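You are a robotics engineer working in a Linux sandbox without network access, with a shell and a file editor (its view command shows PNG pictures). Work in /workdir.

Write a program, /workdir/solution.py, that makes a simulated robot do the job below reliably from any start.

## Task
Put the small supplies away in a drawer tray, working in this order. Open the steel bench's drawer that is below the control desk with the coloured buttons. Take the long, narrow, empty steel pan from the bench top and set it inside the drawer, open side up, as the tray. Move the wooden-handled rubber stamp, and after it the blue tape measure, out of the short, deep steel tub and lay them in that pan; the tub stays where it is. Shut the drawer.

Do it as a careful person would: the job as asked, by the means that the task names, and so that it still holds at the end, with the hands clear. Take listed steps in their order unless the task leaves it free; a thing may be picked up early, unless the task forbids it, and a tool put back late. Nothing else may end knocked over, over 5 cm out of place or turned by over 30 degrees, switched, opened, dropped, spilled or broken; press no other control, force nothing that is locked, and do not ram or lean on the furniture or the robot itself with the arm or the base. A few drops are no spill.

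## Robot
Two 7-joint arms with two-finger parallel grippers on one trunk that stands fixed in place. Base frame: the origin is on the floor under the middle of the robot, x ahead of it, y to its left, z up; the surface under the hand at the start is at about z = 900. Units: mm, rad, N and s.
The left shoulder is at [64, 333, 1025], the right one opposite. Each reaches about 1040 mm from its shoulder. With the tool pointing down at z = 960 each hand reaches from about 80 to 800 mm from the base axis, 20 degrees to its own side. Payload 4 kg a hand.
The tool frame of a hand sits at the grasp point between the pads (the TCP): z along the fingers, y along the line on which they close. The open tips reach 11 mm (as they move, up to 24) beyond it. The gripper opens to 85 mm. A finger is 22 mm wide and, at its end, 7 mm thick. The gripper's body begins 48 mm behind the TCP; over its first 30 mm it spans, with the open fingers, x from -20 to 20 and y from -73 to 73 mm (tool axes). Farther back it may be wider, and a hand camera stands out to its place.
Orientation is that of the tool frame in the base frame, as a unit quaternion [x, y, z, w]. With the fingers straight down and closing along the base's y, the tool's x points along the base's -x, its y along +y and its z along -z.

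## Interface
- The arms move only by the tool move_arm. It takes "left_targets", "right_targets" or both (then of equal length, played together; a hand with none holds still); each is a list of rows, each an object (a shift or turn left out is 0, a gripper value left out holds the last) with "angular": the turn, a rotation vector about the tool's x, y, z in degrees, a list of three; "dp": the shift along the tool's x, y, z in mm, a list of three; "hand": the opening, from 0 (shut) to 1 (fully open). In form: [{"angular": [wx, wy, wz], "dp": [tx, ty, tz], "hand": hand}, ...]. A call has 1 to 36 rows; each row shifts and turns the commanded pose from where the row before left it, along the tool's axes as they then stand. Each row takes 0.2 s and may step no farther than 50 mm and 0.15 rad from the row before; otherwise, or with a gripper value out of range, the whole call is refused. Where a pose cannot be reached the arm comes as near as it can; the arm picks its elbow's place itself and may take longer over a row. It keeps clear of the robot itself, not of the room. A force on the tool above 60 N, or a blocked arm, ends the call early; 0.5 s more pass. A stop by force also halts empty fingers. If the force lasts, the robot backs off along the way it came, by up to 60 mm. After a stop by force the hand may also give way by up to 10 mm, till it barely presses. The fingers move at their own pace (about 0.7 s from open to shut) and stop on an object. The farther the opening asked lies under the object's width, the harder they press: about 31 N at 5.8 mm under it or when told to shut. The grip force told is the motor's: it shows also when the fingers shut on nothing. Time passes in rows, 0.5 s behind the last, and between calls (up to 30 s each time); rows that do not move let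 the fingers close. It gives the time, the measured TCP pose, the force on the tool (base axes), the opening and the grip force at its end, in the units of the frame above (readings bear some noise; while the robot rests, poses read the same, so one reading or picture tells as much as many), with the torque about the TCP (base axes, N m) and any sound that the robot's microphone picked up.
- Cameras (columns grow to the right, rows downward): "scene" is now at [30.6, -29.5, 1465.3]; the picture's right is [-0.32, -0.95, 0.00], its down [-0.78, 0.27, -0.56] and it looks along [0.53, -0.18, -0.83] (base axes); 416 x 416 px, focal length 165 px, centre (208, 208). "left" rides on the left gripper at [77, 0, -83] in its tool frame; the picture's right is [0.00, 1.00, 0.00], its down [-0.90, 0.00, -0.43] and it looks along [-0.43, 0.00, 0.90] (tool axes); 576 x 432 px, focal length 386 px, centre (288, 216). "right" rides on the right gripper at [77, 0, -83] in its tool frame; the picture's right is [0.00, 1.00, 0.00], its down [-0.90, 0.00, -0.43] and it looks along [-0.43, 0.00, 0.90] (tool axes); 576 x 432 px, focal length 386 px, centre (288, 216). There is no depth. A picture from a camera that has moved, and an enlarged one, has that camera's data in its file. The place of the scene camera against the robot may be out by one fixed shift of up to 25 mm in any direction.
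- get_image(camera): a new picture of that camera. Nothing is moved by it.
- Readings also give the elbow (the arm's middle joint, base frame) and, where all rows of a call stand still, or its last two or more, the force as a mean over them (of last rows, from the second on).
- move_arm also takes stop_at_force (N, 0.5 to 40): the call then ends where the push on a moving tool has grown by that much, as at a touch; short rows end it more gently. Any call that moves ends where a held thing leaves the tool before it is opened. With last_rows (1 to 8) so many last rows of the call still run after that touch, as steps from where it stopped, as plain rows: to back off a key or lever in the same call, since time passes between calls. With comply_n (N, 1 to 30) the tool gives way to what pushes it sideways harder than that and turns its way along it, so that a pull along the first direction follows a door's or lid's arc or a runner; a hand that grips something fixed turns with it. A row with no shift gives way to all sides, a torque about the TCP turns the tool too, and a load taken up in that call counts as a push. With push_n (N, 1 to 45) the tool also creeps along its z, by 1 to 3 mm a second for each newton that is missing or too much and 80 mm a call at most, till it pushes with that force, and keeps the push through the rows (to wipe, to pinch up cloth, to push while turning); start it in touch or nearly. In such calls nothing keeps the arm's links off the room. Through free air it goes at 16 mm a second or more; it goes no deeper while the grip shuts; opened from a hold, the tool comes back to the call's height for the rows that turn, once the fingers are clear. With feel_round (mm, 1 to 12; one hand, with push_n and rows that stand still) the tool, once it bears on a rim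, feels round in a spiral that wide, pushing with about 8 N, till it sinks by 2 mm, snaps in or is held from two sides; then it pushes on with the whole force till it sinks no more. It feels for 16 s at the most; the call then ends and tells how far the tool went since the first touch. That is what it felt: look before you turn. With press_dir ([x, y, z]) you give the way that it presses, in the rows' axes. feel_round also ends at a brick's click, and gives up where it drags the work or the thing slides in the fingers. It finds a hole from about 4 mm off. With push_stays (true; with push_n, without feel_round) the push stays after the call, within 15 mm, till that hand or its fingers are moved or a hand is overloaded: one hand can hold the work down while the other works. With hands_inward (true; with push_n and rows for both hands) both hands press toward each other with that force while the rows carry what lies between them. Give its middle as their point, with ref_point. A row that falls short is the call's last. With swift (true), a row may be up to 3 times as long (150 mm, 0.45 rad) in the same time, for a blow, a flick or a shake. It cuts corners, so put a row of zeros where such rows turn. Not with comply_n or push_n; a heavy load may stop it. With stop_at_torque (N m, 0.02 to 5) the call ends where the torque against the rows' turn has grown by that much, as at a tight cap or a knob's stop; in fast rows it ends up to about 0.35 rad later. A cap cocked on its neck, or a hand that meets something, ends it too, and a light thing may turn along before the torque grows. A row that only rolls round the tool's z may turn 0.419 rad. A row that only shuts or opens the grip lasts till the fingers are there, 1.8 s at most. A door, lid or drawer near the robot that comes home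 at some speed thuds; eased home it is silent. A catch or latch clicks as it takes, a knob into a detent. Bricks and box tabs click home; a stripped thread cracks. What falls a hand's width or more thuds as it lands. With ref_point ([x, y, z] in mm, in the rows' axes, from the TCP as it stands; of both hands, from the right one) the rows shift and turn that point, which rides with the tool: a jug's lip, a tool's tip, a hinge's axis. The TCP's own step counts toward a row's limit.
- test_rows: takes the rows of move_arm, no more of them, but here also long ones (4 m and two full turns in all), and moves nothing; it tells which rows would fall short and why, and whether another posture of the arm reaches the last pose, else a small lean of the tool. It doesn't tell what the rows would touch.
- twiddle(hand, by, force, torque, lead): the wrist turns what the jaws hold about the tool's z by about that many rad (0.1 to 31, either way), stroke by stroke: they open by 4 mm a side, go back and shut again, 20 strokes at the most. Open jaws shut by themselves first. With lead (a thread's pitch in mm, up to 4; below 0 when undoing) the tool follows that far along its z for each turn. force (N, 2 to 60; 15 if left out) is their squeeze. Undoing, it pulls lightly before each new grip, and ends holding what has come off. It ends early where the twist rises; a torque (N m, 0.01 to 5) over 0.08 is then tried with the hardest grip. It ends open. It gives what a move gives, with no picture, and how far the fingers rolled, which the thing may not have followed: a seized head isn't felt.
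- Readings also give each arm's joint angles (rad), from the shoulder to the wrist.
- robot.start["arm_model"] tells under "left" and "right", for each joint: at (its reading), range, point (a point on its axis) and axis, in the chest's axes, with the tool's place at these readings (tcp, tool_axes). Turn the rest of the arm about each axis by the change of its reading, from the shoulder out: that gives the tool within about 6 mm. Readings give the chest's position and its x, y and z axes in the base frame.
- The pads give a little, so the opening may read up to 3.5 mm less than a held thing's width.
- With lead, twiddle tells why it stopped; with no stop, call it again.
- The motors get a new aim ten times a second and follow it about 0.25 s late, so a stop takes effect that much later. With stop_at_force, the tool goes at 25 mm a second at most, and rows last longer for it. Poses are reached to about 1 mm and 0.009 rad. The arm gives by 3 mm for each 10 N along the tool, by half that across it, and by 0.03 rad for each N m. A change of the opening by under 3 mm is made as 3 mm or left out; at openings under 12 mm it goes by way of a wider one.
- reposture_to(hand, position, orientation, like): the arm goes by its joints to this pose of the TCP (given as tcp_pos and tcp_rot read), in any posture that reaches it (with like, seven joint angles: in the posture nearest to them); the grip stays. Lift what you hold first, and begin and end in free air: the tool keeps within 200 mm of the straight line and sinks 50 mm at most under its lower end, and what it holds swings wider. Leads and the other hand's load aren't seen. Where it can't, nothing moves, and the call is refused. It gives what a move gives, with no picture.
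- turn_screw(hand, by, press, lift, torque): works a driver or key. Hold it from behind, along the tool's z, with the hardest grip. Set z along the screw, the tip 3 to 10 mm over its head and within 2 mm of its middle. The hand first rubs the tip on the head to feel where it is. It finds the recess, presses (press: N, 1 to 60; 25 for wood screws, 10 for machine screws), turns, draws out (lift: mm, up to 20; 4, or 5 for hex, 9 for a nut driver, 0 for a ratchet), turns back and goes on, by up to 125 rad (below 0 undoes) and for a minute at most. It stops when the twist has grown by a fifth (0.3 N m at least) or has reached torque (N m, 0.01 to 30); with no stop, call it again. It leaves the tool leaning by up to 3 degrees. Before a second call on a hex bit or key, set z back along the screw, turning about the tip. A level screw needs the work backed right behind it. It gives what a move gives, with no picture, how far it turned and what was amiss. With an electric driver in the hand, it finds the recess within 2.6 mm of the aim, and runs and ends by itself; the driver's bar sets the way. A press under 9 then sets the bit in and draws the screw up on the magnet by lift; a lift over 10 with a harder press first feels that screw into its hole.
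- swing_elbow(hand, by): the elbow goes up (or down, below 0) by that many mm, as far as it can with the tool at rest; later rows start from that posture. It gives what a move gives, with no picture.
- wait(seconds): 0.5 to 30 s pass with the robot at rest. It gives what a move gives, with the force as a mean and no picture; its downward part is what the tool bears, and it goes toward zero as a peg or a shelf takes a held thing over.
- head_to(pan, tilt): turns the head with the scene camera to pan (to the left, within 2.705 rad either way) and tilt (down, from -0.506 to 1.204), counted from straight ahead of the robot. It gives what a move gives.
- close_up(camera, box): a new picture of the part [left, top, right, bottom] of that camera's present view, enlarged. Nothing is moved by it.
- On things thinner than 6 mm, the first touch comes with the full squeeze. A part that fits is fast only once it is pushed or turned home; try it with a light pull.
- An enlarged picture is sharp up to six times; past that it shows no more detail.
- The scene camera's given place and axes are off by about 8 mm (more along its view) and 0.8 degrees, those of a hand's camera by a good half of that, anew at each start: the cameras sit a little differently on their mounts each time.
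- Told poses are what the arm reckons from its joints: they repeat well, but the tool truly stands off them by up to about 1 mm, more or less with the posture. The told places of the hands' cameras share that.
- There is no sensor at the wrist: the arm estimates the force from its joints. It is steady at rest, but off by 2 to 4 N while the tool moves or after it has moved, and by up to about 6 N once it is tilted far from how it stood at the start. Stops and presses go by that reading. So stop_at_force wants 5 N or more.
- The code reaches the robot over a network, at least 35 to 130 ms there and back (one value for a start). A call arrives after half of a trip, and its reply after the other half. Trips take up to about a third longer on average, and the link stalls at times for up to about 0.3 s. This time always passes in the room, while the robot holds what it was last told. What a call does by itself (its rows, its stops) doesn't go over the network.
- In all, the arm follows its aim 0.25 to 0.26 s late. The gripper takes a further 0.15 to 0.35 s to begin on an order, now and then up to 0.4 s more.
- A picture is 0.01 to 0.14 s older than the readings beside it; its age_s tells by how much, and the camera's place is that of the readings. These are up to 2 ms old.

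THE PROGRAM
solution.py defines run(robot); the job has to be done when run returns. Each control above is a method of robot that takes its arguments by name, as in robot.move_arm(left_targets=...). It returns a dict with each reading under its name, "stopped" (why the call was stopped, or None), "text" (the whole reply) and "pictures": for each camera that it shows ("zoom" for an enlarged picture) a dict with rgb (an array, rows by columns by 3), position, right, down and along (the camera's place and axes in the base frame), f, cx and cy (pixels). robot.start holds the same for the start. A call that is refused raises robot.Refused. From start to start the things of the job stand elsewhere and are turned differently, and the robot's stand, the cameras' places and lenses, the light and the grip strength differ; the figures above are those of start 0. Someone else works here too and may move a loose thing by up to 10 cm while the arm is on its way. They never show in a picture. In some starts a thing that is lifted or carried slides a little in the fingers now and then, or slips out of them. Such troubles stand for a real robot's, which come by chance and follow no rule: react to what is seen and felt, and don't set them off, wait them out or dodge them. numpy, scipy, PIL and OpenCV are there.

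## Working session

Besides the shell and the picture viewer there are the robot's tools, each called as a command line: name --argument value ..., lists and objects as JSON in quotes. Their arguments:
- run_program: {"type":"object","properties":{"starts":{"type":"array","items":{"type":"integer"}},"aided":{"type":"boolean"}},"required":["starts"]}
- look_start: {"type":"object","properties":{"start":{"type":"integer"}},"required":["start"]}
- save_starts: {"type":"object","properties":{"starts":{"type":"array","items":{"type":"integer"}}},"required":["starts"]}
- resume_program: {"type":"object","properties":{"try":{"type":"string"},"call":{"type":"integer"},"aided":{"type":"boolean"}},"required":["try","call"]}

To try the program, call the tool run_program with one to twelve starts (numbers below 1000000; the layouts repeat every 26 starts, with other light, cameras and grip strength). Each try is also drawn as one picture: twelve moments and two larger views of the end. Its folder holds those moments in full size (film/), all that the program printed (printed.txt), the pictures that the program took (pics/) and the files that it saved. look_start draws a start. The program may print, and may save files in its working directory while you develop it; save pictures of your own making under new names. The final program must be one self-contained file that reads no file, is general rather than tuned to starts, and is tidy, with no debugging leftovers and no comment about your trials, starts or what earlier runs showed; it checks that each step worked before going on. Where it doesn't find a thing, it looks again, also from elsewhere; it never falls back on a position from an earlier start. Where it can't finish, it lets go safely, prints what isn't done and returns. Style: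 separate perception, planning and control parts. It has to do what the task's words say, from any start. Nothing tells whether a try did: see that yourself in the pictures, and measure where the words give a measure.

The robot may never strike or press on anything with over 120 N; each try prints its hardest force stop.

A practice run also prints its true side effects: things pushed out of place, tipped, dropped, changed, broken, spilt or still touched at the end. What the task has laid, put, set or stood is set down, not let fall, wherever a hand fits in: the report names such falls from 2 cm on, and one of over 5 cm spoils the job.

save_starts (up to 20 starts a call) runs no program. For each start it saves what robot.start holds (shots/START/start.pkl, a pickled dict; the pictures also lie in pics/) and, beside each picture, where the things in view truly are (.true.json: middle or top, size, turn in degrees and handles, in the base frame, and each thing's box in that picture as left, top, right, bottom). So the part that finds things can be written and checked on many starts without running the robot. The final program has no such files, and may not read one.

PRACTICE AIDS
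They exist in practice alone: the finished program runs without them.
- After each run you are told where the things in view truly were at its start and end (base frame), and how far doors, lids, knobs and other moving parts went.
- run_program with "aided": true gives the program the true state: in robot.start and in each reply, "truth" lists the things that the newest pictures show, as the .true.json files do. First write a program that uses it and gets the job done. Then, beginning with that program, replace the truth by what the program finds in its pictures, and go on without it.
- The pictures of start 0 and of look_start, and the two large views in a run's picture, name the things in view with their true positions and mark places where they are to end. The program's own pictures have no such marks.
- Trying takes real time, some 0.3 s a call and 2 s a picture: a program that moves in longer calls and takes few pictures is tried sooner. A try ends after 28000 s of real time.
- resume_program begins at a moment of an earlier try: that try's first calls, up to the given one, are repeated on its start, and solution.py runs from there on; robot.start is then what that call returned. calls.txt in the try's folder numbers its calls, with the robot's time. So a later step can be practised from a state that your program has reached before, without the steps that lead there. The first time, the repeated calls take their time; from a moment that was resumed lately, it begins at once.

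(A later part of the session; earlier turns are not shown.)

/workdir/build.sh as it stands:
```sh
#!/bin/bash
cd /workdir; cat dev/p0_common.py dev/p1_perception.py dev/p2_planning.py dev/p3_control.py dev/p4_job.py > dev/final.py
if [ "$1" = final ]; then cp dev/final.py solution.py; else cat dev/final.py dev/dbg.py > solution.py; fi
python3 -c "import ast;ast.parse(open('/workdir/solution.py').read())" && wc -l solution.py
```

```bash
cd /workdir && cat dev/p1_perception.py; cat t3.py t5.py lg.sh ed.py
```

```text
# ======================================================================================
# Perception
# ======================================================================================

# Hue (degrees), its spread, least saturation and least value.
COLOURS = {'wood': (28, 16, 0.40, 0.24), 'blue': (220, 20, 0.42, 0.22), 'red': (355, 16, 0.45, 0.35),
           'yellow': (50, 11, 0.55, 0.45), 'green': (140, 28, 0.42, 0.28)}


class Picture:
    """A picture with its camera's pose; `opening` is that of the fingers that show in it, if any."""

    def __init__(self, shot, place=None, axes=None, tool=None, opening=None):
        self.rgb = np.ascontiguousarray(shot['rgb'])
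        self.place = np.array(shot['position'], float) if place is None else place
        self.axes = np.array([shot['right'], shot['down'], shot['along']], float) if axes is None else axes
        self.focal = shot['f']
        self.centre = np.array([shot['cx'], shot['cy']]) - 0.5
        self.size = np.array(self.rgb.shape[1::-1])
        self.clear = np.ones(self.rgb.shape[:2], np.uint8)
        self.colours = {}
        if tool is not None:
            for side, part in product((-1, 1), finger_parts(opening)):
                self.paint(self.clear, to_base(tool, part * [1, side, 1]), 0)

    def project(self, points):
        seen = (np.asarray(points) - self.place) @ self.axes.T
        return self.centre + self.focal * seen[..., :2] / np.maximum(seen[..., 2:], 1.0)

    def on_level(self, pixels, z):
        """Where the rays through these pixels meet the height z; very far off if they do not."""
        flat = (np.asarray(pixels, float) - self.centre) / self.focal
        rays = flat @ self.axes[:2] + self.axes[2]
        return self.place + rays * ((z - self.place[2]) / np.minimum(rays[..., 2:], -1e-3))

    def sample(self, image, points):
        """Values of an image of this picture at these points, and whether each point is in view."""
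        pixels = np.round(self.project(points)).astype(int)
        inside = np.all((pixels >= 0) & (pixels < self.size), axis=-1)
        column, row = np.moveaxis(np.clip(pixels, 0, self.size - 1), -1, 0)
        return image[row, column], inside & (self.clear[row, column] > 0)

    def shows(self, points):
        return self.sample(self.clear, points)[1]

    def paint(self, image, corners, value):
        """Fills the convex hull of these points into an image of this picture."""
        hull = cv2.convexHull(np.clip(self.project(corners) * 8, -1e5, 1e5).astype(np.int32))
        cv2.fillConvexPoly(image, hull, value, shift=3)

    @cached_property
    def slope(self):
        grey = cv2.GaussianBlur(self.rgb.astype(np.float32).mean(axis=2), (0, 0), 1.1)
        return np.stack([cv2.Sobel(grey, -1, 1, 0), cv2.Sobel(grey, -1, 0, 1)], -1) / 8

    @cached_property
    def edges(self):
        """Pixels of thin edges, their directions and how sure each is."""
        strength = np.linalg.norm(self.slope, axis=-1)
        grain = max(np.percentile(strength, 20), 0.3)
        scaled = np.round(self.slope * 64).astype(np.int16)
        thin = cv2.Canny(scaled[..., 0], scaled[..., 1], 64 * 2.5 * grain, 64 * 5 * grain, L2gradient=True)
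        row, column = np.nonzero((thin > 0) & (self.clear > 0))
        across = self.slope[row, column] / strength[row, column, None]
        before, after = (map_coordinates(strength, [row + way * across[:, 1], column + way * across[:, 0]],
                                         order=1, mode='nearest') for way in (-1, 1))
        bulge = np.maximum(2 * strength[row, column] - before - after, 1e-3)
        pixels = np.column_stack([column, row]) + across * np.clip((after - before) / (2 * bulge), -0.5, 0.5)[:, None]
        sureness = np.clip(bulge / (0.8 * grain), 0, 1) / np.abs(across).max(axis=1)
        return pixels, across[:, ::-1] * [1, -1], sureness

    @cached_property
    def hsv(self):
        """Hue (degrees), saturation and value, balanced on the grey steel and floor in view."""
        rgb = cv2.GaussianBlur(self.rgb.astype(np.float32), (0, 0), 0.7)
        top, bottom = rgb.max(axis=2), rgb.min(axis=2)
        grey = (top > 110) & (top < 245) & (top - bottom < 0.17 * top)
        if grey.sum() > 2000:
            cast = np.median(rgb[grey] / rgb[grey].mean(axis=1, keepdims=True), axis=0)
            rgb = rgb / cast
        return cv2.cvtColor((rgb / 255).astype(np.float32), cv2.COLOR_RGB2HSV)

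    def colour(self, name):
        """How well each pixel has the named colour, from 0 to 1."""
        if name not in self.colours:
            hues, saturations, values = np.moveaxis(self.hsv, -1, 0)
            if name == 'dark':
                self.colours[name] = np.maximum(ramp(0.38 - values, 0.2), self.colour('blue'))
            else:
                hue, spread, saturation, value = COLOURS[name]
                off = np.abs((hues - hue + 180) % 360 - 180)
                self.colours[name] = (ramp(spread - off, 10) * ramp(saturations - saturation, 0.16)
                                      * ramp(values - value, 0.12))
        return self.colours[name]


def ramp(excess, width):
    return np.clip(0.5 + excess / width, 0, 1)


def finger_parts(opening):
    """Convex pieces that cover one finger in the tool frame, a little oversize."""
    inner, tip = opening / 2 - 1.5, fingertip(opening)
    return (box_corners(-12.5, 12.5, inner, inner + 15, tip - 45, tip + 1),
            box_corners(-21, 21, inner - 4, inner + 38, tip - 62, tip - 34))


# ---- The hand cameras' mounts

# Edges of a fully open finger pad in the tool frame, with the number of points to use on each.
PAD_EDGES = (((-10.94, 42.32, 4.07), (-10.67, 42.18, -14.92), 12), ((6.93, 42.21, 10.01), (-6.02, 42.06, 9.74), 8),
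             ((10.92, 43.70, 5.07), (11.13, 43.57, -24.75), 16), ((10.90, 48.79, 4.00), (11.03, 48.70, -24.96), 16),
             ((10.73, 44.53, -26.78), (10.55, 48.38, -26.66), 5), ((9.39, 43.58, 8.71), (8.98, 48.01, 9.50), 6))


def find_mount(shots, opening):
    """The place and axes of a hand camera in its tool frame, from the open fingers in its pictures."""
    points, tangents = [], []
    for side, (first, last, count) in product((-1, 1), PAD_EDGES):
        line = (np.linspace(first, last, count) + Y * (opening - WIDEST) / 2) * [1, side, 1]
        points.append(line)
        tangents.append(np.tile(unit(line[-1] - line[0]), (count, 1)))
    points, tangents = np.vstack(points), np.vstack(tangents)
    views = [Picture(shot, CAMERA_PLACE, CAMERA_AXES) for shot in shots]
    camera = views[0]
    normals = (camera.project(points + tangents) - camera.project(points))[:, ::-1] * [1, -1]
    normals /= np.linalg.norm(normals, axis=1, keepdims=True)

    def contrast(pixels):
        across = (sum(map_coordinates(view.slope[..., i], [pixels[..., 1], pixels[..., 0]], order=1) * normals[:, i]
                      for i in (0, 1)) for view in views)
        return np.mean([np.abs(values) for values in across], axis=0)

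    def pixels_for(error):
        camera.place, camera.axes = CAMERA_PLACE + error[:3], turn(error[3:], 1).T @ CAMERA_AXES
        return camera.project(points)

    shifts = np.array(list(product(np.arange(-13, 13.1, 0.8), np.arange(-10, 10.1, 0.8), np.arange(-18, 18.1, 1.0))))
    best = np.sqrt(contrast(camera.project(points - shifts[:, None]))).mean(axis=1).argmax()
    error, spread = np.concatenate([shifts[best], np.zeros(3)]), np.array([4, 3, 5, 0.006, 0.006, 0.006])
    for reach in (3.5, 3.0, 2.5, 2.5):
        offsets = np.arange(-reach, reach + 0.01, 0.25)[:, None, None]
        strength = contrast(pixels_for(error) + offsets * normals)
        strength -= strength.min(axis=0)
        weights = (strength / (strength.max(axis=0) + 1e-6)) ** 6 + 1e-9
        found = pixels_for(error) + normals * (weights[..., None] * offsets).sum(axis=0) / weights.sum(axis=0)[:, None]
        trust = np.minimum(strength.max(axis=0) / 2.5, 1) / 0.6
        error = least_squares(lambda e: np.append(trust * ((pixels_for(e) - found) * normals).sum(axis=1), e / spread),
                              error, loss='soft_l1', x_scale=spread).x
    pixels_for(error)
    return camera.place, camera.axes


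# ---- The control desk

BUTTON_Z = 975.0
DESK_BUTTONS = {'green': (295.0, -545.0), 'red': (226.0, -545.0), 'blue': (157.0, -545.0), 'yellow': (-90.0, -528.0)}


def blobs(picture, colour, smallest, largest):
    """Middles of the patches of a colour, in pixels and at the buttons' height, whose width lies in this range."""
    _, _, stats, middles = cv2.connectedComponentsWithStats((picture.colour(colour) > 0.4).astype(np.uint8))
    found = []
    for area, pixel in sorted(zip(stats[1:, cv2.CC_STAT_AREA], middles[1:]), key=lambda item: -item[0]):
        spot = picture.on_level(pixel, BUTTON_Z)
        distance = np.linalg.norm(spot - picture.place)
        if distance < 2500 and smallest < np.sqrt(area) * distance / picture.focal < largest:
            found.append((pixel, spot))
    return found


def find_desk(picture):
    """The bench's frame, roughly, from the desk's row of coloured buttons; None if the row is not there."""
    spots = {colour: [spot[:2] for _, spot in blobs(picture, colour, 6, 110)] for colour in DESK_BUTTONS}
    model = {colour: np.append(place, 0) for colour, place in DESK_BUTTONS.items()}
    best, least = None, 22.0
    if not spots['red'] or not spots['blue']:
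        return None
    for green, yellow in product(spots['green'], spots['yellow']):
        row, model_row = green - yellow, model['green'] - model['yellow']
        scale = np.linalg.norm(row) / np.linalg.norm(model_row)
        frame = upright(*(green + yellow) / 2, 0, np.arctan2(row[1], row[0]) - np.arctan2(model_row[1], model_row[0]))
        middle = (model['green'] + model['yellow']) / 2
        miss = max(np.linalg.norm(spots[colour] - to_base(frame, scale * (model[colour] - middle))[:2], axis=1).min()
                   for colour in ('red', 'blue'))
        if abs(scale - 1) < 0.18 and miss < least:
            best, least = frame @ pose(place=-middle), miss
    return best


# ---- Flat outlines: the bench, its handle and the rims of the pans

@dataclass
class Sighting:
    frame: np.ndarray
    score: float


def harmonics(directions):
    """Features whose dot product is 1 for lines of like direction, whichever way they run."""
    angle = np.arctan2(directions[:, 1], directions[:, 0])
    return np.column_stack([np.cos(2 * angle), np.sin(2 * angle), np.cos(4 * angle), np.sin(4 * angle)]) / np.sqrt(2)


def splat(cells, features, size):
    """Adds the features into a square grid at these fractional cells."""
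    grid = np.zeros((size * size, features.shape[1]))
    low = np.floor(cells).astype(int)
    for step in product((0, 1), repeat=2):
        cell = low + step
        inside = np.all((cell >= 0) & (cell < size), axis=1)
        share = np.prod(1 - np.abs(cells - cell), axis=1)
        np.add.at(grid, cell[inside] @ [1, size], (features * share[:, None])[inside])
    return grid.reshape(size, size, -1).astype(np.float32)


def edge_map(pictures, centre, z, half, cell):
    """The pictures' edges laid on the level z round the centre; a clear edge has the strength 1."""
    total = 0
    for picture in pictures:
        pixels, directions, sureness = picture.edges
        spots = picture.on_level(pixels, z)[:, :2]
        steps = picture.on_level(pixels + directions, z)[:, :2] - spots
        lengths = np.minimum(np.linalg.norm(steps, axis=1), 8) / cell
        grid = splat((spots - centre) / cell + half, harmonics(steps) * (sureness * lengths)[:, None], 2 * half + 1)
        grid = cv2.GaussianBlur(grid, (0, 0), 1.2) * 3.2
        total = total + grid / np.maximum(np.linalg.norm(grid, axis=-1, keepdims=True), 1)
    return total / len(pictures)


def search_outline(pictures, outline, guess, reach, yaws, cell, allowed=None):
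    """The best level pose of an outline (level polylines) near a guess, scored by its share that lies on edges."""
    levels = {}
    for line in outline:
        levels.setdefault(line[0][2], []).append(np.hstack(resample(line, cell)))
    levels = {z: np.vstack(parts) for z, parts in levels.items()}
    steps, scores = int(np.ceil(reach / cell)), 0
    for z, marks in levels.items():
        half = int(np.linalg.norm(marks[:, :2], axis=1).max() / cell) + 2
        edges = edge_map(pictures, guess[:2, 3], guess[2, 3] + z, half + steps, cell)
        stencils = (splat((marks[:, :3] @ rot.T)[:, :2] / cell + half, harmonics(marks[:, 3:] @ rot.T), 2 * half + 1)
                    for rot in (turn(UP, yaw_of(guess) + yaw) for yaw in yaws))
        scores = scores + np.array([cv2.matchTemplate(edges, stencil, cv2.TM_CCORR) for stencil in stencils])
    if allowed is not None:
        rows, columns = np.mgrid[-steps:steps + 1, -steps:steps + 1] * cell
        scores = scores * allowed(guess[:3, 3] + np.stack([columns, rows, 0 * rows], -1))
    peak = np.array(np.unravel_index(scores.argmax(), scores.shape))
    exact = peak.astype(float)
    for axis, step in enumerate(np.eye(3, dtype=int)):
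        if 0 < peak[axis] < scores.shape[axis] - 1:
            before, after = scores[tuple(peak - step)], scores[tuple(peak + step)]
            exact[axis] += (after - before) / (2 * max(2 * scores.max() - before - after, 1e-6))
    place = guess[:3, 3] + cell * np.array([exact[2] - steps, exact[1] - steps, 0])
    frame = upright(*place, yaw_of(guess) + np.interp(exact[0], np.arange(len(yaws)), yaws))
    points = to_base(frame, np.vstack(list(levels.values()))[:, :3])
    in_view = np.mean([picture.shows(points).sum() for picture in pictures])
    return Sighting(frame, scores.max() / max(in_view, 0.3 * len(points)))


def find_outline(pictures, outline, guess, reach, swing, allowed=None):
    """Searches coarsely within reach and swing of the guess, then finely."""
    size = max(np.linalg.norm(np.array(line)[:, :2], axis=1).max() for line in outline)
    yaws = np.linspace(-swing, swing, 2 * int(np.ceil(swing * size / 6)) + 1)
    rough = search_outline(pictures, outline, guess, reach, yaws, 3.0, allowed)
    return search_outline(pictures, outline, rough.frame, 6, np.linspace(-7, 7, 11) / size, 1.2)


def rim_outline(vessel):
    return [vessel.ring(0, vessel.height - 2), vessel.ring(vessel.flange, vessel.height - 1)]


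def handle_outline():
    outer = [(-96, -38), (-96, -8), (-92, 1), (-82, 6), (82, 6), (92, 1), (96, -8), (96, -38)]
    inner = [(-84, -38), (-84, -10), (-80, -6), (80, -6), (84, -10), (84, -38)]
    return [[(x, y, BAR_Z) for x, y in line] for line in (outer, inner)]


def bench_outline():
    return handle_outline() + [[(-300, BENCH_EDGE, BENCH_Z), (300, BENCH_EDGE, BENCH_Z)]]


def roll_outline(height):
    return [lathed((radius, height), count=36)[[*range(36), 0]] for radius in (ROLL_RADIUS - 0.5, ROLL_CORE)]


# ---- The stamp and the tape measure

class Patch:
    """The part of a picture round one spot, on which a supply's likeness can be scored quickly."""
    SIZE, MM_PER_PIXEL = 150, 1.1

    def __init__(self, picture, supply, spot):
        zoom = max((spot - picture.place) @ picture.axes[2], 60) / picture.focal / self.MM_PER_PIXEL
        self.picture, self.supply, self.zoom = picture, supply, zoom
        self.offset = self.SIZE / 2 - zoom * picture.project(spot)
        warp, size = np.column_stack([zoom * np.eye(2), self.offset]), (self.SIZE, self.SIZE)
        self.colours = [cv2.warpAffine(picture.colour(name).astype(np.float32), warp, size) for name in supply.colours]
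        self.clear = cv2.warpAffine(picture.clear, warp, size, flags=cv2.INTER_NEAREST) > 0
        light = cv2.warpAffine(np.log(picture.rgb + np.float32(25)), warp, size, borderMode=cv2.BORDER_REPLICATE)
        light = cv2.GaussianBlur(light, (0, 0), 0.9)
        across, along = (cv2.Sobel(light, -1, *way) / 8 for way in ((1, 0), (0, 1)))
        strength = (across ** 2 + along ** 2).mean(axis=2) + 0.02 ** 2
        self.edginess = [(a * b).mean(axis=2) / strength * self.clear
                         for a, b in ((across, across), (2 * across, along), (along, along))]
        self.ends = np.cumsum([len(corners) for corners, _ in supply.parts])
        self.middles = np.array([corners.mean(axis=0) for corners, _ in supply.parts])

    def labels(self, frame):
        """The supply's parts as they would show in this pose."""
        pixels = self.picture.project(to_base(frame, self.supply.corners)) * self.zoom + self.offset
        pixels = np.split(np.clip(pixels * 8, -1e5, 1e5).astype(np.int32), self.ends[:-1])
        eye = to_local(frame, self.picture.place)
        behind = np.einsum('ij,ij->i', self.middles - self.middles[0], eye - self.middles) < 0
        order = [*np.nonzero(behind)[0][::-1], *np.nonzero(~behind)[0]]
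        image = np.zeros((self.SIZE, self.SIZE), np.uint8)
        for index in order:
            cv2.fillConvexPoly(image, cv2.convexHull(pixels[index]), self.supply.parts[index][1], shift=3)
        return image

    def likeness(self, frame):
        """How well the supply's colours and outline in this pose match the picture, and its share in view."""
        labels = self.labels(frame)
        usable, scores = self.clear & (labels != LABEL), []
        for colour, shape in zip(self.colours, (labels > 0, labels == TRIM)):
            near = cv2.dilate(shape.view(np.uint8), np.ones((9, 9), np.uint8)) > 0
            inside, around = (colour[mask & usable] for mask in (shape, near & ~shape))
            scores.append(inside.sum() / (inside.size + 20) - around.sum() / (around.size + 20))
        outline = cv2.GaussianBlur((labels > 0).astype(np.float32), (5, 5), 0.8)
        across, along = cv2.Sobel(outline, -1, 1, 0), cv2.Sobel(outline, -1, 0, 1)
        weights = (across * across, across * along, along * along)
        on_edges = sum(map(np.vdot, weights, self.edginess)) / ((weights[0] + weights[2])[self.clear].sum() + 200)
        return (np.mean(scores) + on_edges) / 2, np.count_nonzero(self.clear & (labels > 0)) / max(np.count_nonzero(labels), 900)


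def likeness(patches, frame):
    scores, shares = np.array([patch.likeness(frame) for patch in patches]).T
    return scores @ shares / max(shares.sum(), 0.6)


def climb(score, start, steps, halvings):
    """Pattern search for the greatest score."""
    best, value, steps = np.array(start, float), score(start), np.diag(steps).astype(float)
    for _ in range(halvings):
        for _ in range(8):
            before = value
            for step in np.vstack([steps, -steps]):
                if (tried := score(best + step)) > value:
                    best, value = best + step, tried
            if value == before:
                break
        steps /= 2
    return best, value


def rough_poses(pictures, supply, spots):
    """Likely resting poses of a supply over these spots of its possible supports, best first."""
    def evidence(colour, points):
        values, seen = np.array([picture.sample(picture.colour(colour), points) for picture in pictures]).swapaxes(0, 1)
        return np.where(seen.any(axis=0), np.where(seen, values, 1).min(axis=0), 0)

    probes = np.array(list(product((-20, 0, 20), (-20, 0, 20), (12, 30, 60))))
    promise = evidence(supply.colours[-1], spots[:, None] + probes).max(axis=1)
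    spots, found = spots[promise > 0.25], []
    solid = [corners for corners, kind in supply.parts if kind == BODY]
    core = np.vstack([0.6 * corners[::max(len(corners) // 8, 1)] + 0.4 * corners.mean(axis=0) for corners in solid])
    trim = [corners[::2] for corners, kind in supply.parts if kind == TRIM]
    for rest, yaw in product(supply.rests, np.arange(16) * np.pi / 8) if len(spots) else ():
        frame = supply.resting(turn(UP, yaw) @ rest, 0, 0, 0)
        shape = to_base(frame, supply.corners)
        outward = lathed((1, 0))
        fence = shape[(shape @ outward.T).argmax(axis=0)] + 14 * outward
        score = (evidence(supply.colours[0], spots[:, None] + to_base(frame, core)).mean(axis=1)
                 - 0.7 * evidence(supply.colours[0], spots[:, None] + fence).mean(axis=1))
        for corners in trim:
            score += 0.6 * evidence(supply.colours[1], spots[:, None] + to_base(frame, corners)).mean(axis=1)
        found += [(score[i], rest, yaw, spots[i]) for i in np.argsort(-score)[:40]]
    chosen = []
    for item in sorted(found, key=lambda item: -item[0]):
        near = [other for other in chosen if np.linalg.norm(item[3] - other[3]) < 35]
        if len(near) < 7 and not any(other[1] is item[1] and np.cos(item[2] - other[2]) > 0.8 for other in near):
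            chosen.append(item)
        if len(chosen) == 24:
            break
    return [item[1:] for item in chosen]


def settle(patches, supply, rot, spot, steps, halvings):
    """Shifts and turns a resting supply on its level till it fits the patches best."""
    def frame_for(values):
        return supply.resting(turn(UP, values[2]) @ rot, spot[0] + values[0], spot[1] + values[1], spot[2])

    values, score = climb(lambda values: likeness(patches, frame_for(values)), np.zeros(3), steps, halvings)
    return Sighting(frame_for(values), score)


def find_supply(pictures, supply, spots):
    """The best pose of a supply over these spots; it may lean where two or more pictures show that it does."""
    fits = []
    for rest, yaw, spot in rough_poses(pictures, supply, spots):
        patches = [Patch(picture, supply, spot + 30 * UP) for picture in pictures]
        fits.append((settle(patches, supply, turn(UP, yaw) @ rest, spot, (4, 4, 0.2), 2), patches))
    if not fits:
        return Sighting(np.eye(4), 0.0)
    fits = sorted(fits, key=lambda fit: -fit[0].score)[:3]
    best = max((follow_supply(pictures, supply, fit.frame) for fit, _ in fits), key=lambda fit: fit.score)
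    if len(pictures) > 1:
        free = max((loosen(patches, supply, fit.frame) for fit, patches in fits), key=lambda fit: fit.score)
        if free.score > best.score + 0.07:
            return free
    return best


def follow_supply(pictures, supply, frame):
    """Refits a supply close to where it was, keeping its height and lean."""
    middle = supply.middle(frame)
    corners = to_base(frame, supply.corners)
    spot = np.append((corners.min(axis=0) + corners.max(axis=0))[:2] / 2, corners[:, 2].min())
    return settle([Patch(picture, supply, middle) for picture in pictures], supply, frame[:3, :3], spot, (2, 2, 0.1), 3)


def loosen(patches, supply, frame):
    """Refits a supply with all six freedoms."""
    pivot = pose(place=supply.middle(frame))

    def frame_for(values):
        return pivot @ pose(turn(values[3:], 1), values[:3]) @ np.linalg.inv(pivot) @ frame

    values, score = climb(lambda values: likeness(patches, frame_for(values)), np.zeros(6), (4, 4, 8, 0.3, 0.3, 0.3), 4)
    return Sighting(frame_for(values), score)
import pickle,glob,json,sys,time
exec(open('/workdir/dev/final.py').read())
src=open('/workdir/dev/ev.py').read().split('\n',2)[2]; exec(src)
def scene_for(s):
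    T=truths(s); sc=Scene(bench_true(s)); p=T['small steel pan']
    sc.places[PAN]=upright(*p['centre'][:2],900,np.radians(p['yaw'])); sc.places[TUB]=sc.bench@upright(201,-154,900)
    if 'tape measure' not in T: T['tape measure']=dict(centre=T['rubber stamp']['centre']+70*sc.bench[:3,1],yaw=T['rubber stamp']['yaw'])
    sc.places[TUB]=upright(*(np.add(T['rubber stamp']['centre'],T['tape measure']['centre'])/2)[:2],900,yaw_of(sc.bench))
    for sup,nm in((STAMP,'rubber stamp'),(TAPE,'tape measure')): sc.places[sup]=upright(*T[nm]['centre'][:2],904,np.radians(T[nm]['yaw']))
    return sc
def show(name,pl,strokes,handled,post):
    t=time.time(); r=pl.plans(strokes,post,handled); t=time.time()-t
    if not r: print('  ',name,len(strokes),'NONE',round(t,1)); return None
    p=r[0]; s=p.stroke; g=s.poses[s.grip]; t2=time.time(); ro=pl.route(p.side,post,p.posture,hand_balls(round(s.opening),14))
    print('  ',name,len(strokes),len(r),p.side,f'cost {p.cost:.1f} ({s.cost:.1f}) z {g[2,3]:.0f} tilt {np.degrees(np.arccos(-g[2,2])):.0f} w {s.width} gap {pl.hand_gap(s,handled,12):.1f} {t:.1f}s route',None if ro is None else len(ro),round(time.time()-t2,1)); return p
if __name__=='__main__':
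  for s in map(int,sys.argv[1:]):
    st=load(f'/workdir/shots/{s}/start.pkl'); sc=scene_for(s); pl=Planner(st,sc); post={x:PARKED for x in SIDES}; w=sc.widest_opening(); print(s,'widest',w)
    p=show('open',pl,slide_strokes(sc,w),DRAWER,post)
    sc.opening=w if p is None else gap(p.stroke.poses[1],p.stroke.poses[2])[0]; sc.rolls=[(-160,-164,760),(-150,-324,783)]
    p=show(f'pan {sc.opening:.0f}',pl,carry_strokes(PAN,sc.places[PAN],pl.roomy(pan_holds(),PAN),pan_goals(sc),[(925,0),(998,1.2)]),PAN,post)
    sc.places[PAN]=pan_goals(sc)[0][0]
    for sup in(STAMP,TAPE):
        t=time.time(); a=sc.places[sup]; S=carry_strokes(sup,a,pl.roomy(supply_holds(sup,a),sup),supply_goals(sc,sup,a),[(990,0)])
        p=show(f'{sup.name} {time.time()-t:.1f}s',pl,S,sup,post)
        if p: sc.places[sup]=p.stroke.poses[p.stroke.release]@p.stroke.hold
    show('shut',pl,slide_strokes(sc,0),DRAWER,post)
exec(open('t3.py').read().split("if __name__")[0])
rng=np.random.default_rng(int(sys.argv[1])); bad=0
for s in map(int,sys.argv[3:]):
  for k in range(int(sys.argv[2])):
    sc=scene_for(s); st=load(f'/workdir/shots/{s}/start.pkl'); pl=Planner(st,sc); post={x:PARKED for x in SIDES}
    sc.opening=sc.widest_opening(); sc.rolls=[(-160,-164,760),(-150,-324,783)]; p0=sc.places[PAN]; rim=resample(PAN.ring(0,65),15)[0]
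    while True:
        a=rng.uniform(0,6.283); p=shifted(p0,rng.uniform(50,100)*np.array([np.cos(a),np.sin(a),0])); P=to_base(p,rim)
        if clearance(sc.solids(PAN),P,0)>4 and to_local(sc.bench,to_base(p,PAN.ring(26,0)))[:,1].max()<-25: break
    if s==5 and k==0: p=upright(744,-343,900,np.radians(-64))
    sc.places[PAN]=p; t=time.time(); out=[]
    for i in range(3):
        r=pan_plans(pl,post)
        if not r: out.append('NONE'); break
        q=r[0]; sc.places[PAN]=q.stroke.poses[q.stroke.release]@q.stroke.hold; out.append(f'{q.side[0]}{q.cost:.1f}')
        if sc.pan_is_stowed(): break
    if len(out)>1 or out[0]=='NONE' or time.time()-t>8: print(s,to_local(sc.bench,p[:3,3])[:2].round(),round(np.degrees(yaw_of(p)-yaw_of(sc.bench))%180),out,round(time.time()-t,1),flush=True)
#!/bin/bash
# compact view of a log: lg.sh run [from-pattern]
grep -v -e 'plans None' -e ' route ' -e 'move [a-z]* 1 [01]\.[1-9]' -e 'move [a-z]* 1 1.0' $1/log.txt | sed -e "s/stopped in row/STOP/; s/ (\(left\|right\) hand)//; s/the force on the tool changed by as much.*/force/; s/'stop_at_force'/sf/; s/{} //; s/\[\(-\?[0-9.]*, \)\{6\}-\?[0-9.]*\] //; s/np.float64//" | cut -c1-${2:-170}
def sub(f,a,b):
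    f='/workdir/dev/'+f; s=open(f).read(); assert s.count(a)==1,(f,s.count(a),a); open(f,'w').write(s.replace(a,b))
def cut(f,a,b,new):
    f='/workdir/dev/'+f; s=open(f).read(); i=s.index(a); j=len(s) if b is None else s.index(b,i); open(f,'w').write(s[:i]+new+s[j:])
```

```bash
cd /workdir && pkill -f t5.py; cat v/o1.txt; ./build.sh; nproc
```

```text
5 [  13. -343.] 71 ['r3.3', 'r5.2'] 5.7
5 [ -49. -221.] 71 ['r1.5', 'r4.6'] 5.6
5 [  25. -267.] 71 ['NONE'] 73.7
5 [ -26. -260.] 71 ['r1.5', 'r4.6'] 5.4
5 [ -81. -235.] 71 ['r1.4', 'r4.7'] 5.5
6 [  16. -305.] 85 ['NONE'] 47.0
6 [  23. -168.] 85 ['NONE'] 50.9
20 [-157. -191.] 17 ['r3.8', 'r3.8'] 2.6
20 [-124. -231.] 17 ['l3.7', 'r3.8'] 2.8
20 [-141. -220.] 17 ['NONE'] 13.2
20 [ -50. -257.] 17 ['l4.0', 'r3.8'] 2.6
1762 solution.py
2
```

run_program --starts '[5,6,2,4,7,8,9,10]' --aided true

```text
start 5: the program ran to its end; ended at 343 s after 173 calls; force stops 0; side effects: none; picture: runs/013_start5/film.png
truly, at the start (base frame, mm): stationery drawer middle [627.0, -245.0, 771.0], slid to 0.0 (shut 0.0, open 380.0); small steel pan middle [687.0, -361.0, 932.0], turned -64.0 degrees; rubber stamp middle [767.0, -103.0, 943.0], turned -135.0 degrees; small pan top [687.0, -361.0, 904.0], turned -64.0 degrees; tape measure middle [718.0, -53.0, 937.0], turned -135.0 degrees; front flap of the packing case middle [469.0, -617.0, 1141.0], turned to 100.0 degrees (shut 0.0, open 125.0)
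truly, at the end (base frame, mm): stationery drawer middle [627.0, -245.0, 771.0], slid to -0.0 (shut 0.0, open 380.0); small steel pan middle [667.0, -167.0, 767.0], turned 41.0 degrees; rubber stamp middle [628.0, -203.0, 778.0], turned -139.0 degrees; tape measure middle [705.0, -135.0, 772.0], turned -93.0 degrees; front flap of the packing case middle [469.0, -617.0, 1141.0], turned to 100.0 degrees (shut 0.0, open 125.0); right flap of the packing case middle [469.0, -854.0, 1137.0], turned to 100.0 degrees (shut 0.0, open 125.0)
truly, parts that move: stationery drawer slides from 0 (shut) to 380 (open) mm: 0 at the start, 0 to 228 on the way, -0 at the end; front flap of the packing case turns from 0 (shut) to 125 (open) degrees: 100 at the start, 100 to 100 on the way, 100 at the end; right flap of the packing case turns from 0 (shut) to 125 (open) degrees: 100 at the start, 100 to 100 on the way, 100 at the end; reset button slides from 0 (shut) to 5 (open) mm: -0 at the start, -0 to -0 on the way, -0 at the end; stop button slides from 0 (shut) to 5 (open) mm: -0 at the start, -0 to -0 on the way, -0 at the end; jog button slides from 0 (shut) to 5 (open) mm: -0 at the start, -0 to -0 on the way, -0 at the end; count zero button slides from 0 (shut) to 5 (open) mm: -0 at the start, -0 to -0 on the way, -0 at the end; emergency stop slides from 0 (shut) to 9 (open) mm: 0 at the start, 0 to 0 on the way, 0 at the end
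wall 530s cpu 38s pics 29

start 6: the program ran to its end; ended at 286 s after 146 calls; force stops 0; side effects: none; picture: runs/013_start6/film.png
truly, at the start (base frame, mm): stationery drawer middle [740.0, 132.0, 771.0], slid to 0.0 (shut 0.0, open 380.0); small steel pan middle [779.0, 132.0, 932.0], turned -140.0 degrees; rubber stamp middle [598.0, 272.0, 943.0], turned -45.0 degrees; small pan top [779.0, 132.0, 904.0], turned -140.0 degrees; tape measure middle [548.0, 223.0, 937.0], turned -45.0 degrees; scrap tub middle [573.0, 247.0, 940.0], turned -45.0 degrees
truly, at the end (base frame, mm): stationery drawer middle [724.0, 116.0, 771.0], slid to 22.2 (shut 0.0, open 380.0); small steel pan middle [679.0, 140.0, 767.0], turned -45.0 degrees; rubber stamp middle [644.0, 178.0, 778.0], turned -45.0 degrees; tape measure middle [716.0, 103.0, 772.0], turned -44.0 degrees; wrapped pizza middle [557.0, 649.0, 910.0], turned -57.0 degrees; wrapped pizza middle [318.0, 891.0, 910.0], turned -37.0 degrees
truly, parts that move: stationery drawer slides from 0 (shut) to 380 (open) mm: 0 at the start, 0 to 336.7 on the way, 22.2 at the end; start button slides from 0 (shut) to 5 (open) mm: -0 at the start, -0 to -0 on the way, -0 at the end; stop button slides from 0 (shut) to 5 (open) mm: -0 at the start, -0 to -0 on the way, -0 at the end; count zero button slides from 0 (shut) to 5 (open) mm: -0 at the start, -0 to -0 on the way, -0 at the end; jog button slides from 0 (shut) to 5 (open) mm: -0 at the start, -0 to -0 on the way, -0 at the end; emergency stop slides from 0 (shut) to 9 (open) mm: 0 at the start, 0 to 0 on the way, 0 at the end; left flap of the packing case turns from 0 (shut) to 125 (open) degrees: 100 at the start, 100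 to 100 on the way, 100 at the end; reset button slides from 0 (shut) to 5 (open) mm: -0 at the start, -0 to -0 on the way, -0 at the end
Trying again, as it is out of reach or hemmed in.
Trying again, as it is out of reach or hemmed in.
Trying again, as it is out of reach or hemmed in.
Trying again, as it is out of reach or hemmed in.
Trying again, as it is out of reach or hemmed in.
Stopped, as it is out of reach or hemmed in. Not done: shut the drawer.
The arms are not parked, as the left arm did not get through.
wall 443s cpu 36s pics 32

start 2: the program ran to its end; ended at 22 s after 9 calls; force stops 0; side effects: none; picture: runs/013_start2/film.png
truly, at the start (base frame, mm): stationery drawer middle [662.0, -209.0, 771.0], slid to 0.0 (shut 0.0, open 380.0); small steel pan middle [612.0, -254.0, 932.0], turned -153.0 degrees; rubber stamp middle [803.0, -67.0, 943.0], turned -135.0 degrees; small pan top [612.0, -254.0, 904.0], turned -153.0 degrees; tape measure middle [753.0, -18.0, 937.0], turned -135.0 degrees; front flap of the packing case middle [504.0, -582.0, 1141.0], turned to 100.0 degrees (shut 0.0, open 125.0)
truly, at the end (base frame, mm): stationery drawer middle [662.0, -209.0, 771.0], slid to 0.0 (shut 0.0, open 380.0); small steel pan middle [612.0, -254.0, 932.0], turned -153.0 degrees; rubber stamp middle [803.0, -67.0, 943.0], turned -135.0 degrees; small pan top [612.0, -254.0, 904.0], turned -153.0 degrees; tape measure middle [753.0, -18.0, 937.0], turned -135.0 degrees; front flap of the packing case middle [504.0, -582.0, 1141.0], turned to 100.0 degrees (shut 0.0, open 125.0); right flap of the packing case middle [504.0, -818.0, 1137.0], turned to 100.0 degrees (shut 0.0, open 125.0)
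truly, parts that move: stationery drawer slides from 0 (shut) to 380 (open) mm: 0 at the start, 0 to 0 on the way, 0 at the end; front flap of the packing case turns from 0 (shut) to 125 (open) degrees: 100 at the start, 100 to 100 on the way, 100 at the end; right flap of the packing case turns from 0 (shut) to 125 (open) degrees: 100 at the start, 100 to 100 on the way, 100 at the end
Stopped, as the left arm did not get through. Not done: open the drawer, set the pan in the drawer, lay the stamp in the pan, lay the tape measure in the pan, shut the drawer.
wall 33s cpu 2s pics 1

start 4: the program ran to its end; ended at 275 s after 145 calls; force stops 0; side effects: none; picture: runs/013_start4/film.png
truly, at the start (base frame, mm): stationery drawer middle [697.0, -245.0, 771.0], slid to 0.0 (shut 0.0, open 380.0); small steel pan middle [598.0, -358.0, 932.0], turned -152.0 degrees; rubber stamp middle [838.0, -102.0, 943.0], turned -135.0 degrees; small pan top [598.0, -358.0, 904.0], turned -152.0 degrees; tape measure middle [788.0, -53.0, 937.0], turned -135.0 degrees; front flap of the packing case middle [540.0, -617.0, 1141.0], turned to 100.0 degrees (shut 0.0, open 125.0)
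truly, at the end (base frame, mm): stationery drawer middle [465.0, -13.0, 771.0], slid to 328.2 (shut 0.0, open 380.0); small steel pan middle [532.0, 25.0, 768.0], turned -136.0 degrees; inside of the stationery drawer top [507.0, -54.0, 735.0], turned -135.0 degrees; rubber stamp middle [495.0, -14.0, 778.0], turned -135.0 degrees; small pan top [532.0, 25.0, 739.0], turned -136.0 degrees; tape measure middle [786.0, -37.0, 937.0], turned -138.0 degrees; front flap of the packing case middle [540.0, -617.0, 1141.0], turned to 100.0 degrees (shut 0.0, open 125.0)
truly, parts that move: stationery drawer slides from 0 (shut) to 380 (open) mm: 0 at the start, 0 to 328.2 on the way, 328.2 at the end; front flap of the packing case turns from 0 (shut) to 125 (open) degrees: 100 at the start, 100 to 100 on the way, 100 at the end; right flap of the packing case turns from 0 (shut) to 125 (open) degrees: 100 at the start, 100 to 100 on the way, 100 at the end; left flap of the packing case turns from 0 (shut) to 125 (open) degrees: 100 at the start, 100 to 100 on the way, 100 at the end; emergency stop slides from 0 (shut) to 9 (open) mm: 0 at the start, 0 to 0 on the way, 0 at the end; count zero button slides from 0 (shut) to 5 (open) mm: -0 at the start, -0 to -0 on the way, -0 at the end; reset button slides from 0 (shut) to 5 (open) mm: -0 at the start, -0 to -0 on the way, -0 at the end; stop button slides from 0 (shut) to 5 (open) mm: -0 at the start, -0 to -0 on the way, -0 at the end
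Trying again, as the tape measure slipped out.
Trying again, as it is out of reach or hemmed in.
Trying again, as it is out of reach or hemmed in.
Trying again, as it is out of reach or hemmed in.
Trying again, as it is out of reach or hemmed in.
Trying again, as it is out of reach or hemmed in.
Stopped, as it is out of reach or hemmed in. Not done: lay the tape measure in the pan, shut the drawer.
wall 423s cpu 47s pics 35

start 7: the program ran to its end; ended at 44 s after 23 calls; force stops 0; side effects: none; picture: runs/013_start7/film.png
truly, at the start (base frame, mm): stationery drawer middle [733.0, -280.0, 771.0], slid to 0.0 (shut 0.0, open 380.0); small steel pan middle [638.0, -274.0, 932.0], turned -46.0 degrees; rubber stamp middle [873.0, -138.0, 943.0], turned -135.0 degrees; small pan top [638.0, -274.0, 904.0], turned -46.0 degrees; tape measure middle [824.0, -88.0, 937.0], turned -135.0 degrees; front flap of the packing case middle [575.0, -652.0, 1141.0], turned to 100.0 degrees (shut 0.0, open 125.0)
truly, at the end (base frame, mm): stationery drawer middle [733.0, -280.0, 771.0], slid to 0.0 (shut 0.0, open 380.0); small steel pan middle [638.0, -274.0, 932.0], turned -46.0 degrees; rubber stamp middle [873.0, -138.0, 943.0], turned -135.0 degrees; small pan top [638.0, -274.0, 904.0], turned -46.0 degrees; tape measure middle [824.0, -88.0, 937.0], turned -135.0 degrees; front flap of the packing case middle [575.0, -652.0, 1141.0], turned to 100.0 degrees (shut 0.0, open 125.0)
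truly, parts that move: stationery drawer slides from 0 (shut) to 380 (open) mm: 0 at the start, 0 to 0 on the way, 0 at the end; front flap of the packing case turns from 0 (shut) to 125 (open) degrees: 100 at the start, 100 to 100 on the way, 100 at the end; left flap of the packing case turns from 0 (shut) to 125 (open) degrees: 100 at the start, 100 to 100 on the way, 100 at the end; right flap of the packing case turns from 0 (shut) to 125 (open) degrees: 100 at the start, 100 to 100 on the way, 100 at the end
Stopped, as the drawer's handle was not found. Not done: open the drawer, set the pan in the drawer, lay the stamp in the pan, lay the tape measure in the pan, shut the drawer.
wall 81s cpu 8s pics 7

start 8: the program ran to its end; ended at 306 s after 148 calls; force stops 0; side effects: none; picture: runs/013_start8/film.png
truly, at the start (base frame, mm): stationery drawer middle [697.0, -245.0, 771.0], slid to 0.0 (shut 0.0, open 380.0); small steel pan middle [715.0, -327.0, 932.0], turned 155.0 degrees; rubber stamp middle [838.0, -102.0, 943.0], turned -135.0 degrees; small pan top [715.0, -327.0, 904.0], turned 155.0 degrees; tape measure middle [788.0, -53.0, 937.0], turned -135.0 degrees; front flap of the packing case middle [540.0, -617.0, 1141.0], turned to 100.0 degrees (shut 0.0, open 125.0)
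truly, at the end (base frame, mm): stationery drawer middle [697.0, -245.0, 771.0], slid to -0.0 (shut 0.0, open 380.0); small steel pan middle [735.0, -185.0, 767.0], turned -135.0 degrees; rubber stamp middle [771.0, -149.0, 778.0], turned -134.0 degrees; tape measure middle [699.0, -222.0, 772.0], turned -135.0 degrees; front flap of the packing case middle [540.0, -617.0, 1141.0], turned to 100.0 degrees (shut 0.0, open 125.0)
truly, parts that move: stationery drawer slides from 0 (shut) to 380 (open) mm: 0 at the start, 0 to 328.1 on the way, -0 at the end; front flap of the packing case turns from 0 (shut) to 125 (open) degrees: 100 at the start, 100 to 100 on the way, 100 at the end; left flap of the packing case turns from 0 (shut) to 125 (open) degrees: 100 at the start, 100 to 100 on the way, 100 at the end; emergency stop slides from 0 (shut) to 9 (open) mm: 0 at the start, 0 to 0 on the way, 0 at the end; count zero button slides from 0 (shut) to 5 (open) mm: -0 at the start, -0 to -0 on the way, -0 at the end; jog button slides from 0 (shut) to 5 (open) mm: -0 at the start, -0 to -0 on the way, -0 at the end; reset button slides from 0 (shut) to 5 (open) mm: -0 at the start, -0 to -0 on the way, -0 at the end; mode switch turns from 0 (shut) to 100 (open) degrees: -0 at the start, -0 to -0 on the way, -0 at the end
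wall 462s cpu 34s pics 26

start 9: the program ran to its end; ended at 306 s after 148 calls; force stops 0; side effects: none; picture: runs/013_start9/film.png
truly, at the start (base frame, mm): stationery drawer middle [697.0, -245.0, 771.0], slid to 0.0 (shut 0.0, open 380.0); small steel pan middle [553.0, -400.0, 932.0], turned 80.0 degrees; rubber stamp middle [838.0, -102.0, 943.0], turned -135.0 degrees; small pan top [553.0, -400.0, 904.0], turned 80.0 degrees; tape measure middle [788.0, -53.0, 937.0], turned -135.0 degrees; front flap of the packing case middle [540.0, -617.0, 1141.0], turned to 100.0 degrees (shut 0.0, open 125.0); scrap tub middle [813.0, -78.0, 940.0], turned -135.0 degrees
truly, at the end (base frame, mm): stationery drawer middle [697.0, -245.0, 771.0], slid to -0.0 (shut 0.0, open 380.0); small steel pan middle [733.0, -185.0, 767.0], turned -135.0 degrees; rubber stamp middle [770.0, -148.0, 778.0], turned -134.0 degrees; tape measure middle [695.0, -220.0, 772.0], turned -134.0 degrees; front flap of the packing case middle [540.0, -617.0, 1141.0], turned to 100.0 degrees (shut 0.0, open 125.0)
truly, parts that move: stationery drawer slides from 0 (shut) to 380 (open) mm: 0 at the start, 0 to 329.3 on the way, -0 at the end; front flap of the packing case turns from 0 (shut) to 125 (open) degrees: 100 at the start, 100 to 100 on the way, 100 at the end; right flap of the packing case turns from 0 (shut) to 125 (open) degrees: 100 at the start, 100 to 100 on the way, 100 at the end; left flap of the packing case turns from 0 (shut) to 125 (open) degrees: 100 at the start, 100 to 100 on the way, 100 at the end; emergency stop slides from 0 (shut) to 9 (open) mm: 0 at the start, 0 to 0 on the way, 0 at the end; count zero button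 slides from 0 (shut) to 5 (open) mm: -0 at the start, -0 to -0 on the way, -0 at the end; jog button slides from 0 (shut) to 5 (open) mm: -0 at the start, -0 to -0 on the way, -0 at the end; reset button slides from 0 (shut) to 5 (open) mm: -0 at the start, -0 to -0 on the way, -0 at the end
wall 472s cpu 34s pics 25

start 10: the program ran to its end; ended at 275 s after 137 calls; force stops 0; side effects: none; picture: runs/013_start10/film.png
truly, at the start (base frame, mm): stationery drawer middle [697.0, -315.0, 771.0], slid to 0.0 (shut 0.0, open 380.0); small steel pan middle [439.0, -489.0, 932.0], turned 67.0 degrees; rubber stamp middle [838.0, -173.0, 943.0], turned -135.0 degrees; small pan top [439.0, -489.0, 904.0], turned 67.0 degrees; tape measure middle [788.0, -123.0, 937.0], turned -135.0 degrees; front flap of the packing case middle [540.0, -688.0, 1141.0], turned to 100.0 degrees (shut 0.0, open 125.0); scrap tub middle [813.0, -148.0, 940.0], turned -135.0 degrees
truly, at the end (base frame, mm): stationery drawer middle [697.0, -315.0, 771.0], slid to 0.0 (shut 0.0, open 380.0); small steel pan middle [741.0, -252.0, 767.0], turned 45.0 degrees; rubber stamp middle [705.0, -290.0, 778.0], turned -134.0 degrees; tape measure middle [777.0, -215.0, 772.0], turned -135.0 degrees; front flap of the packing case middle [540.0, -688.0, 1141.0], turned to 100.0 degrees (shut 0.0, open 125.0)
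truly, parts that move: stationery drawer slides from 0 (shut) to 380 (open) mm: 0 at the start, 0 to 329.8 on the way, 0 at the end; front flap of the packing case turns from 0 (shut) to 125 (open) degrees: 100 at the start, 100 to 100 on the way, 100 at the end; reset button slides from 0 (shut) to 5 (open) mm: -0 at the start, -0 to -0 on the way, -0 at the end; stop button slides from 0 (shut) to 5 (open) mm: -0 at the start, -0 to -0 on the way, -0 at the end; jog button slides from 0 (shut) to 5 (open) mm: -0 at the start, -0 to -0 on the way, -0 at the end; left flap of the packing case turns from 0 (shut) to 125 (open) degrees: 100 at the start, 100 to 100 on the way, 100 at the end; emergency stop slides from 0 (shut) to 9 (open) mm: 0 at the start, 0 to 0 on the way, 0 at the end; count zero button slides from 0 (shut) to 5 (open) mm: -0 at the start, -0 to -0 on the way, -0 at the end
wall 441s cpu 32s pics 25
```

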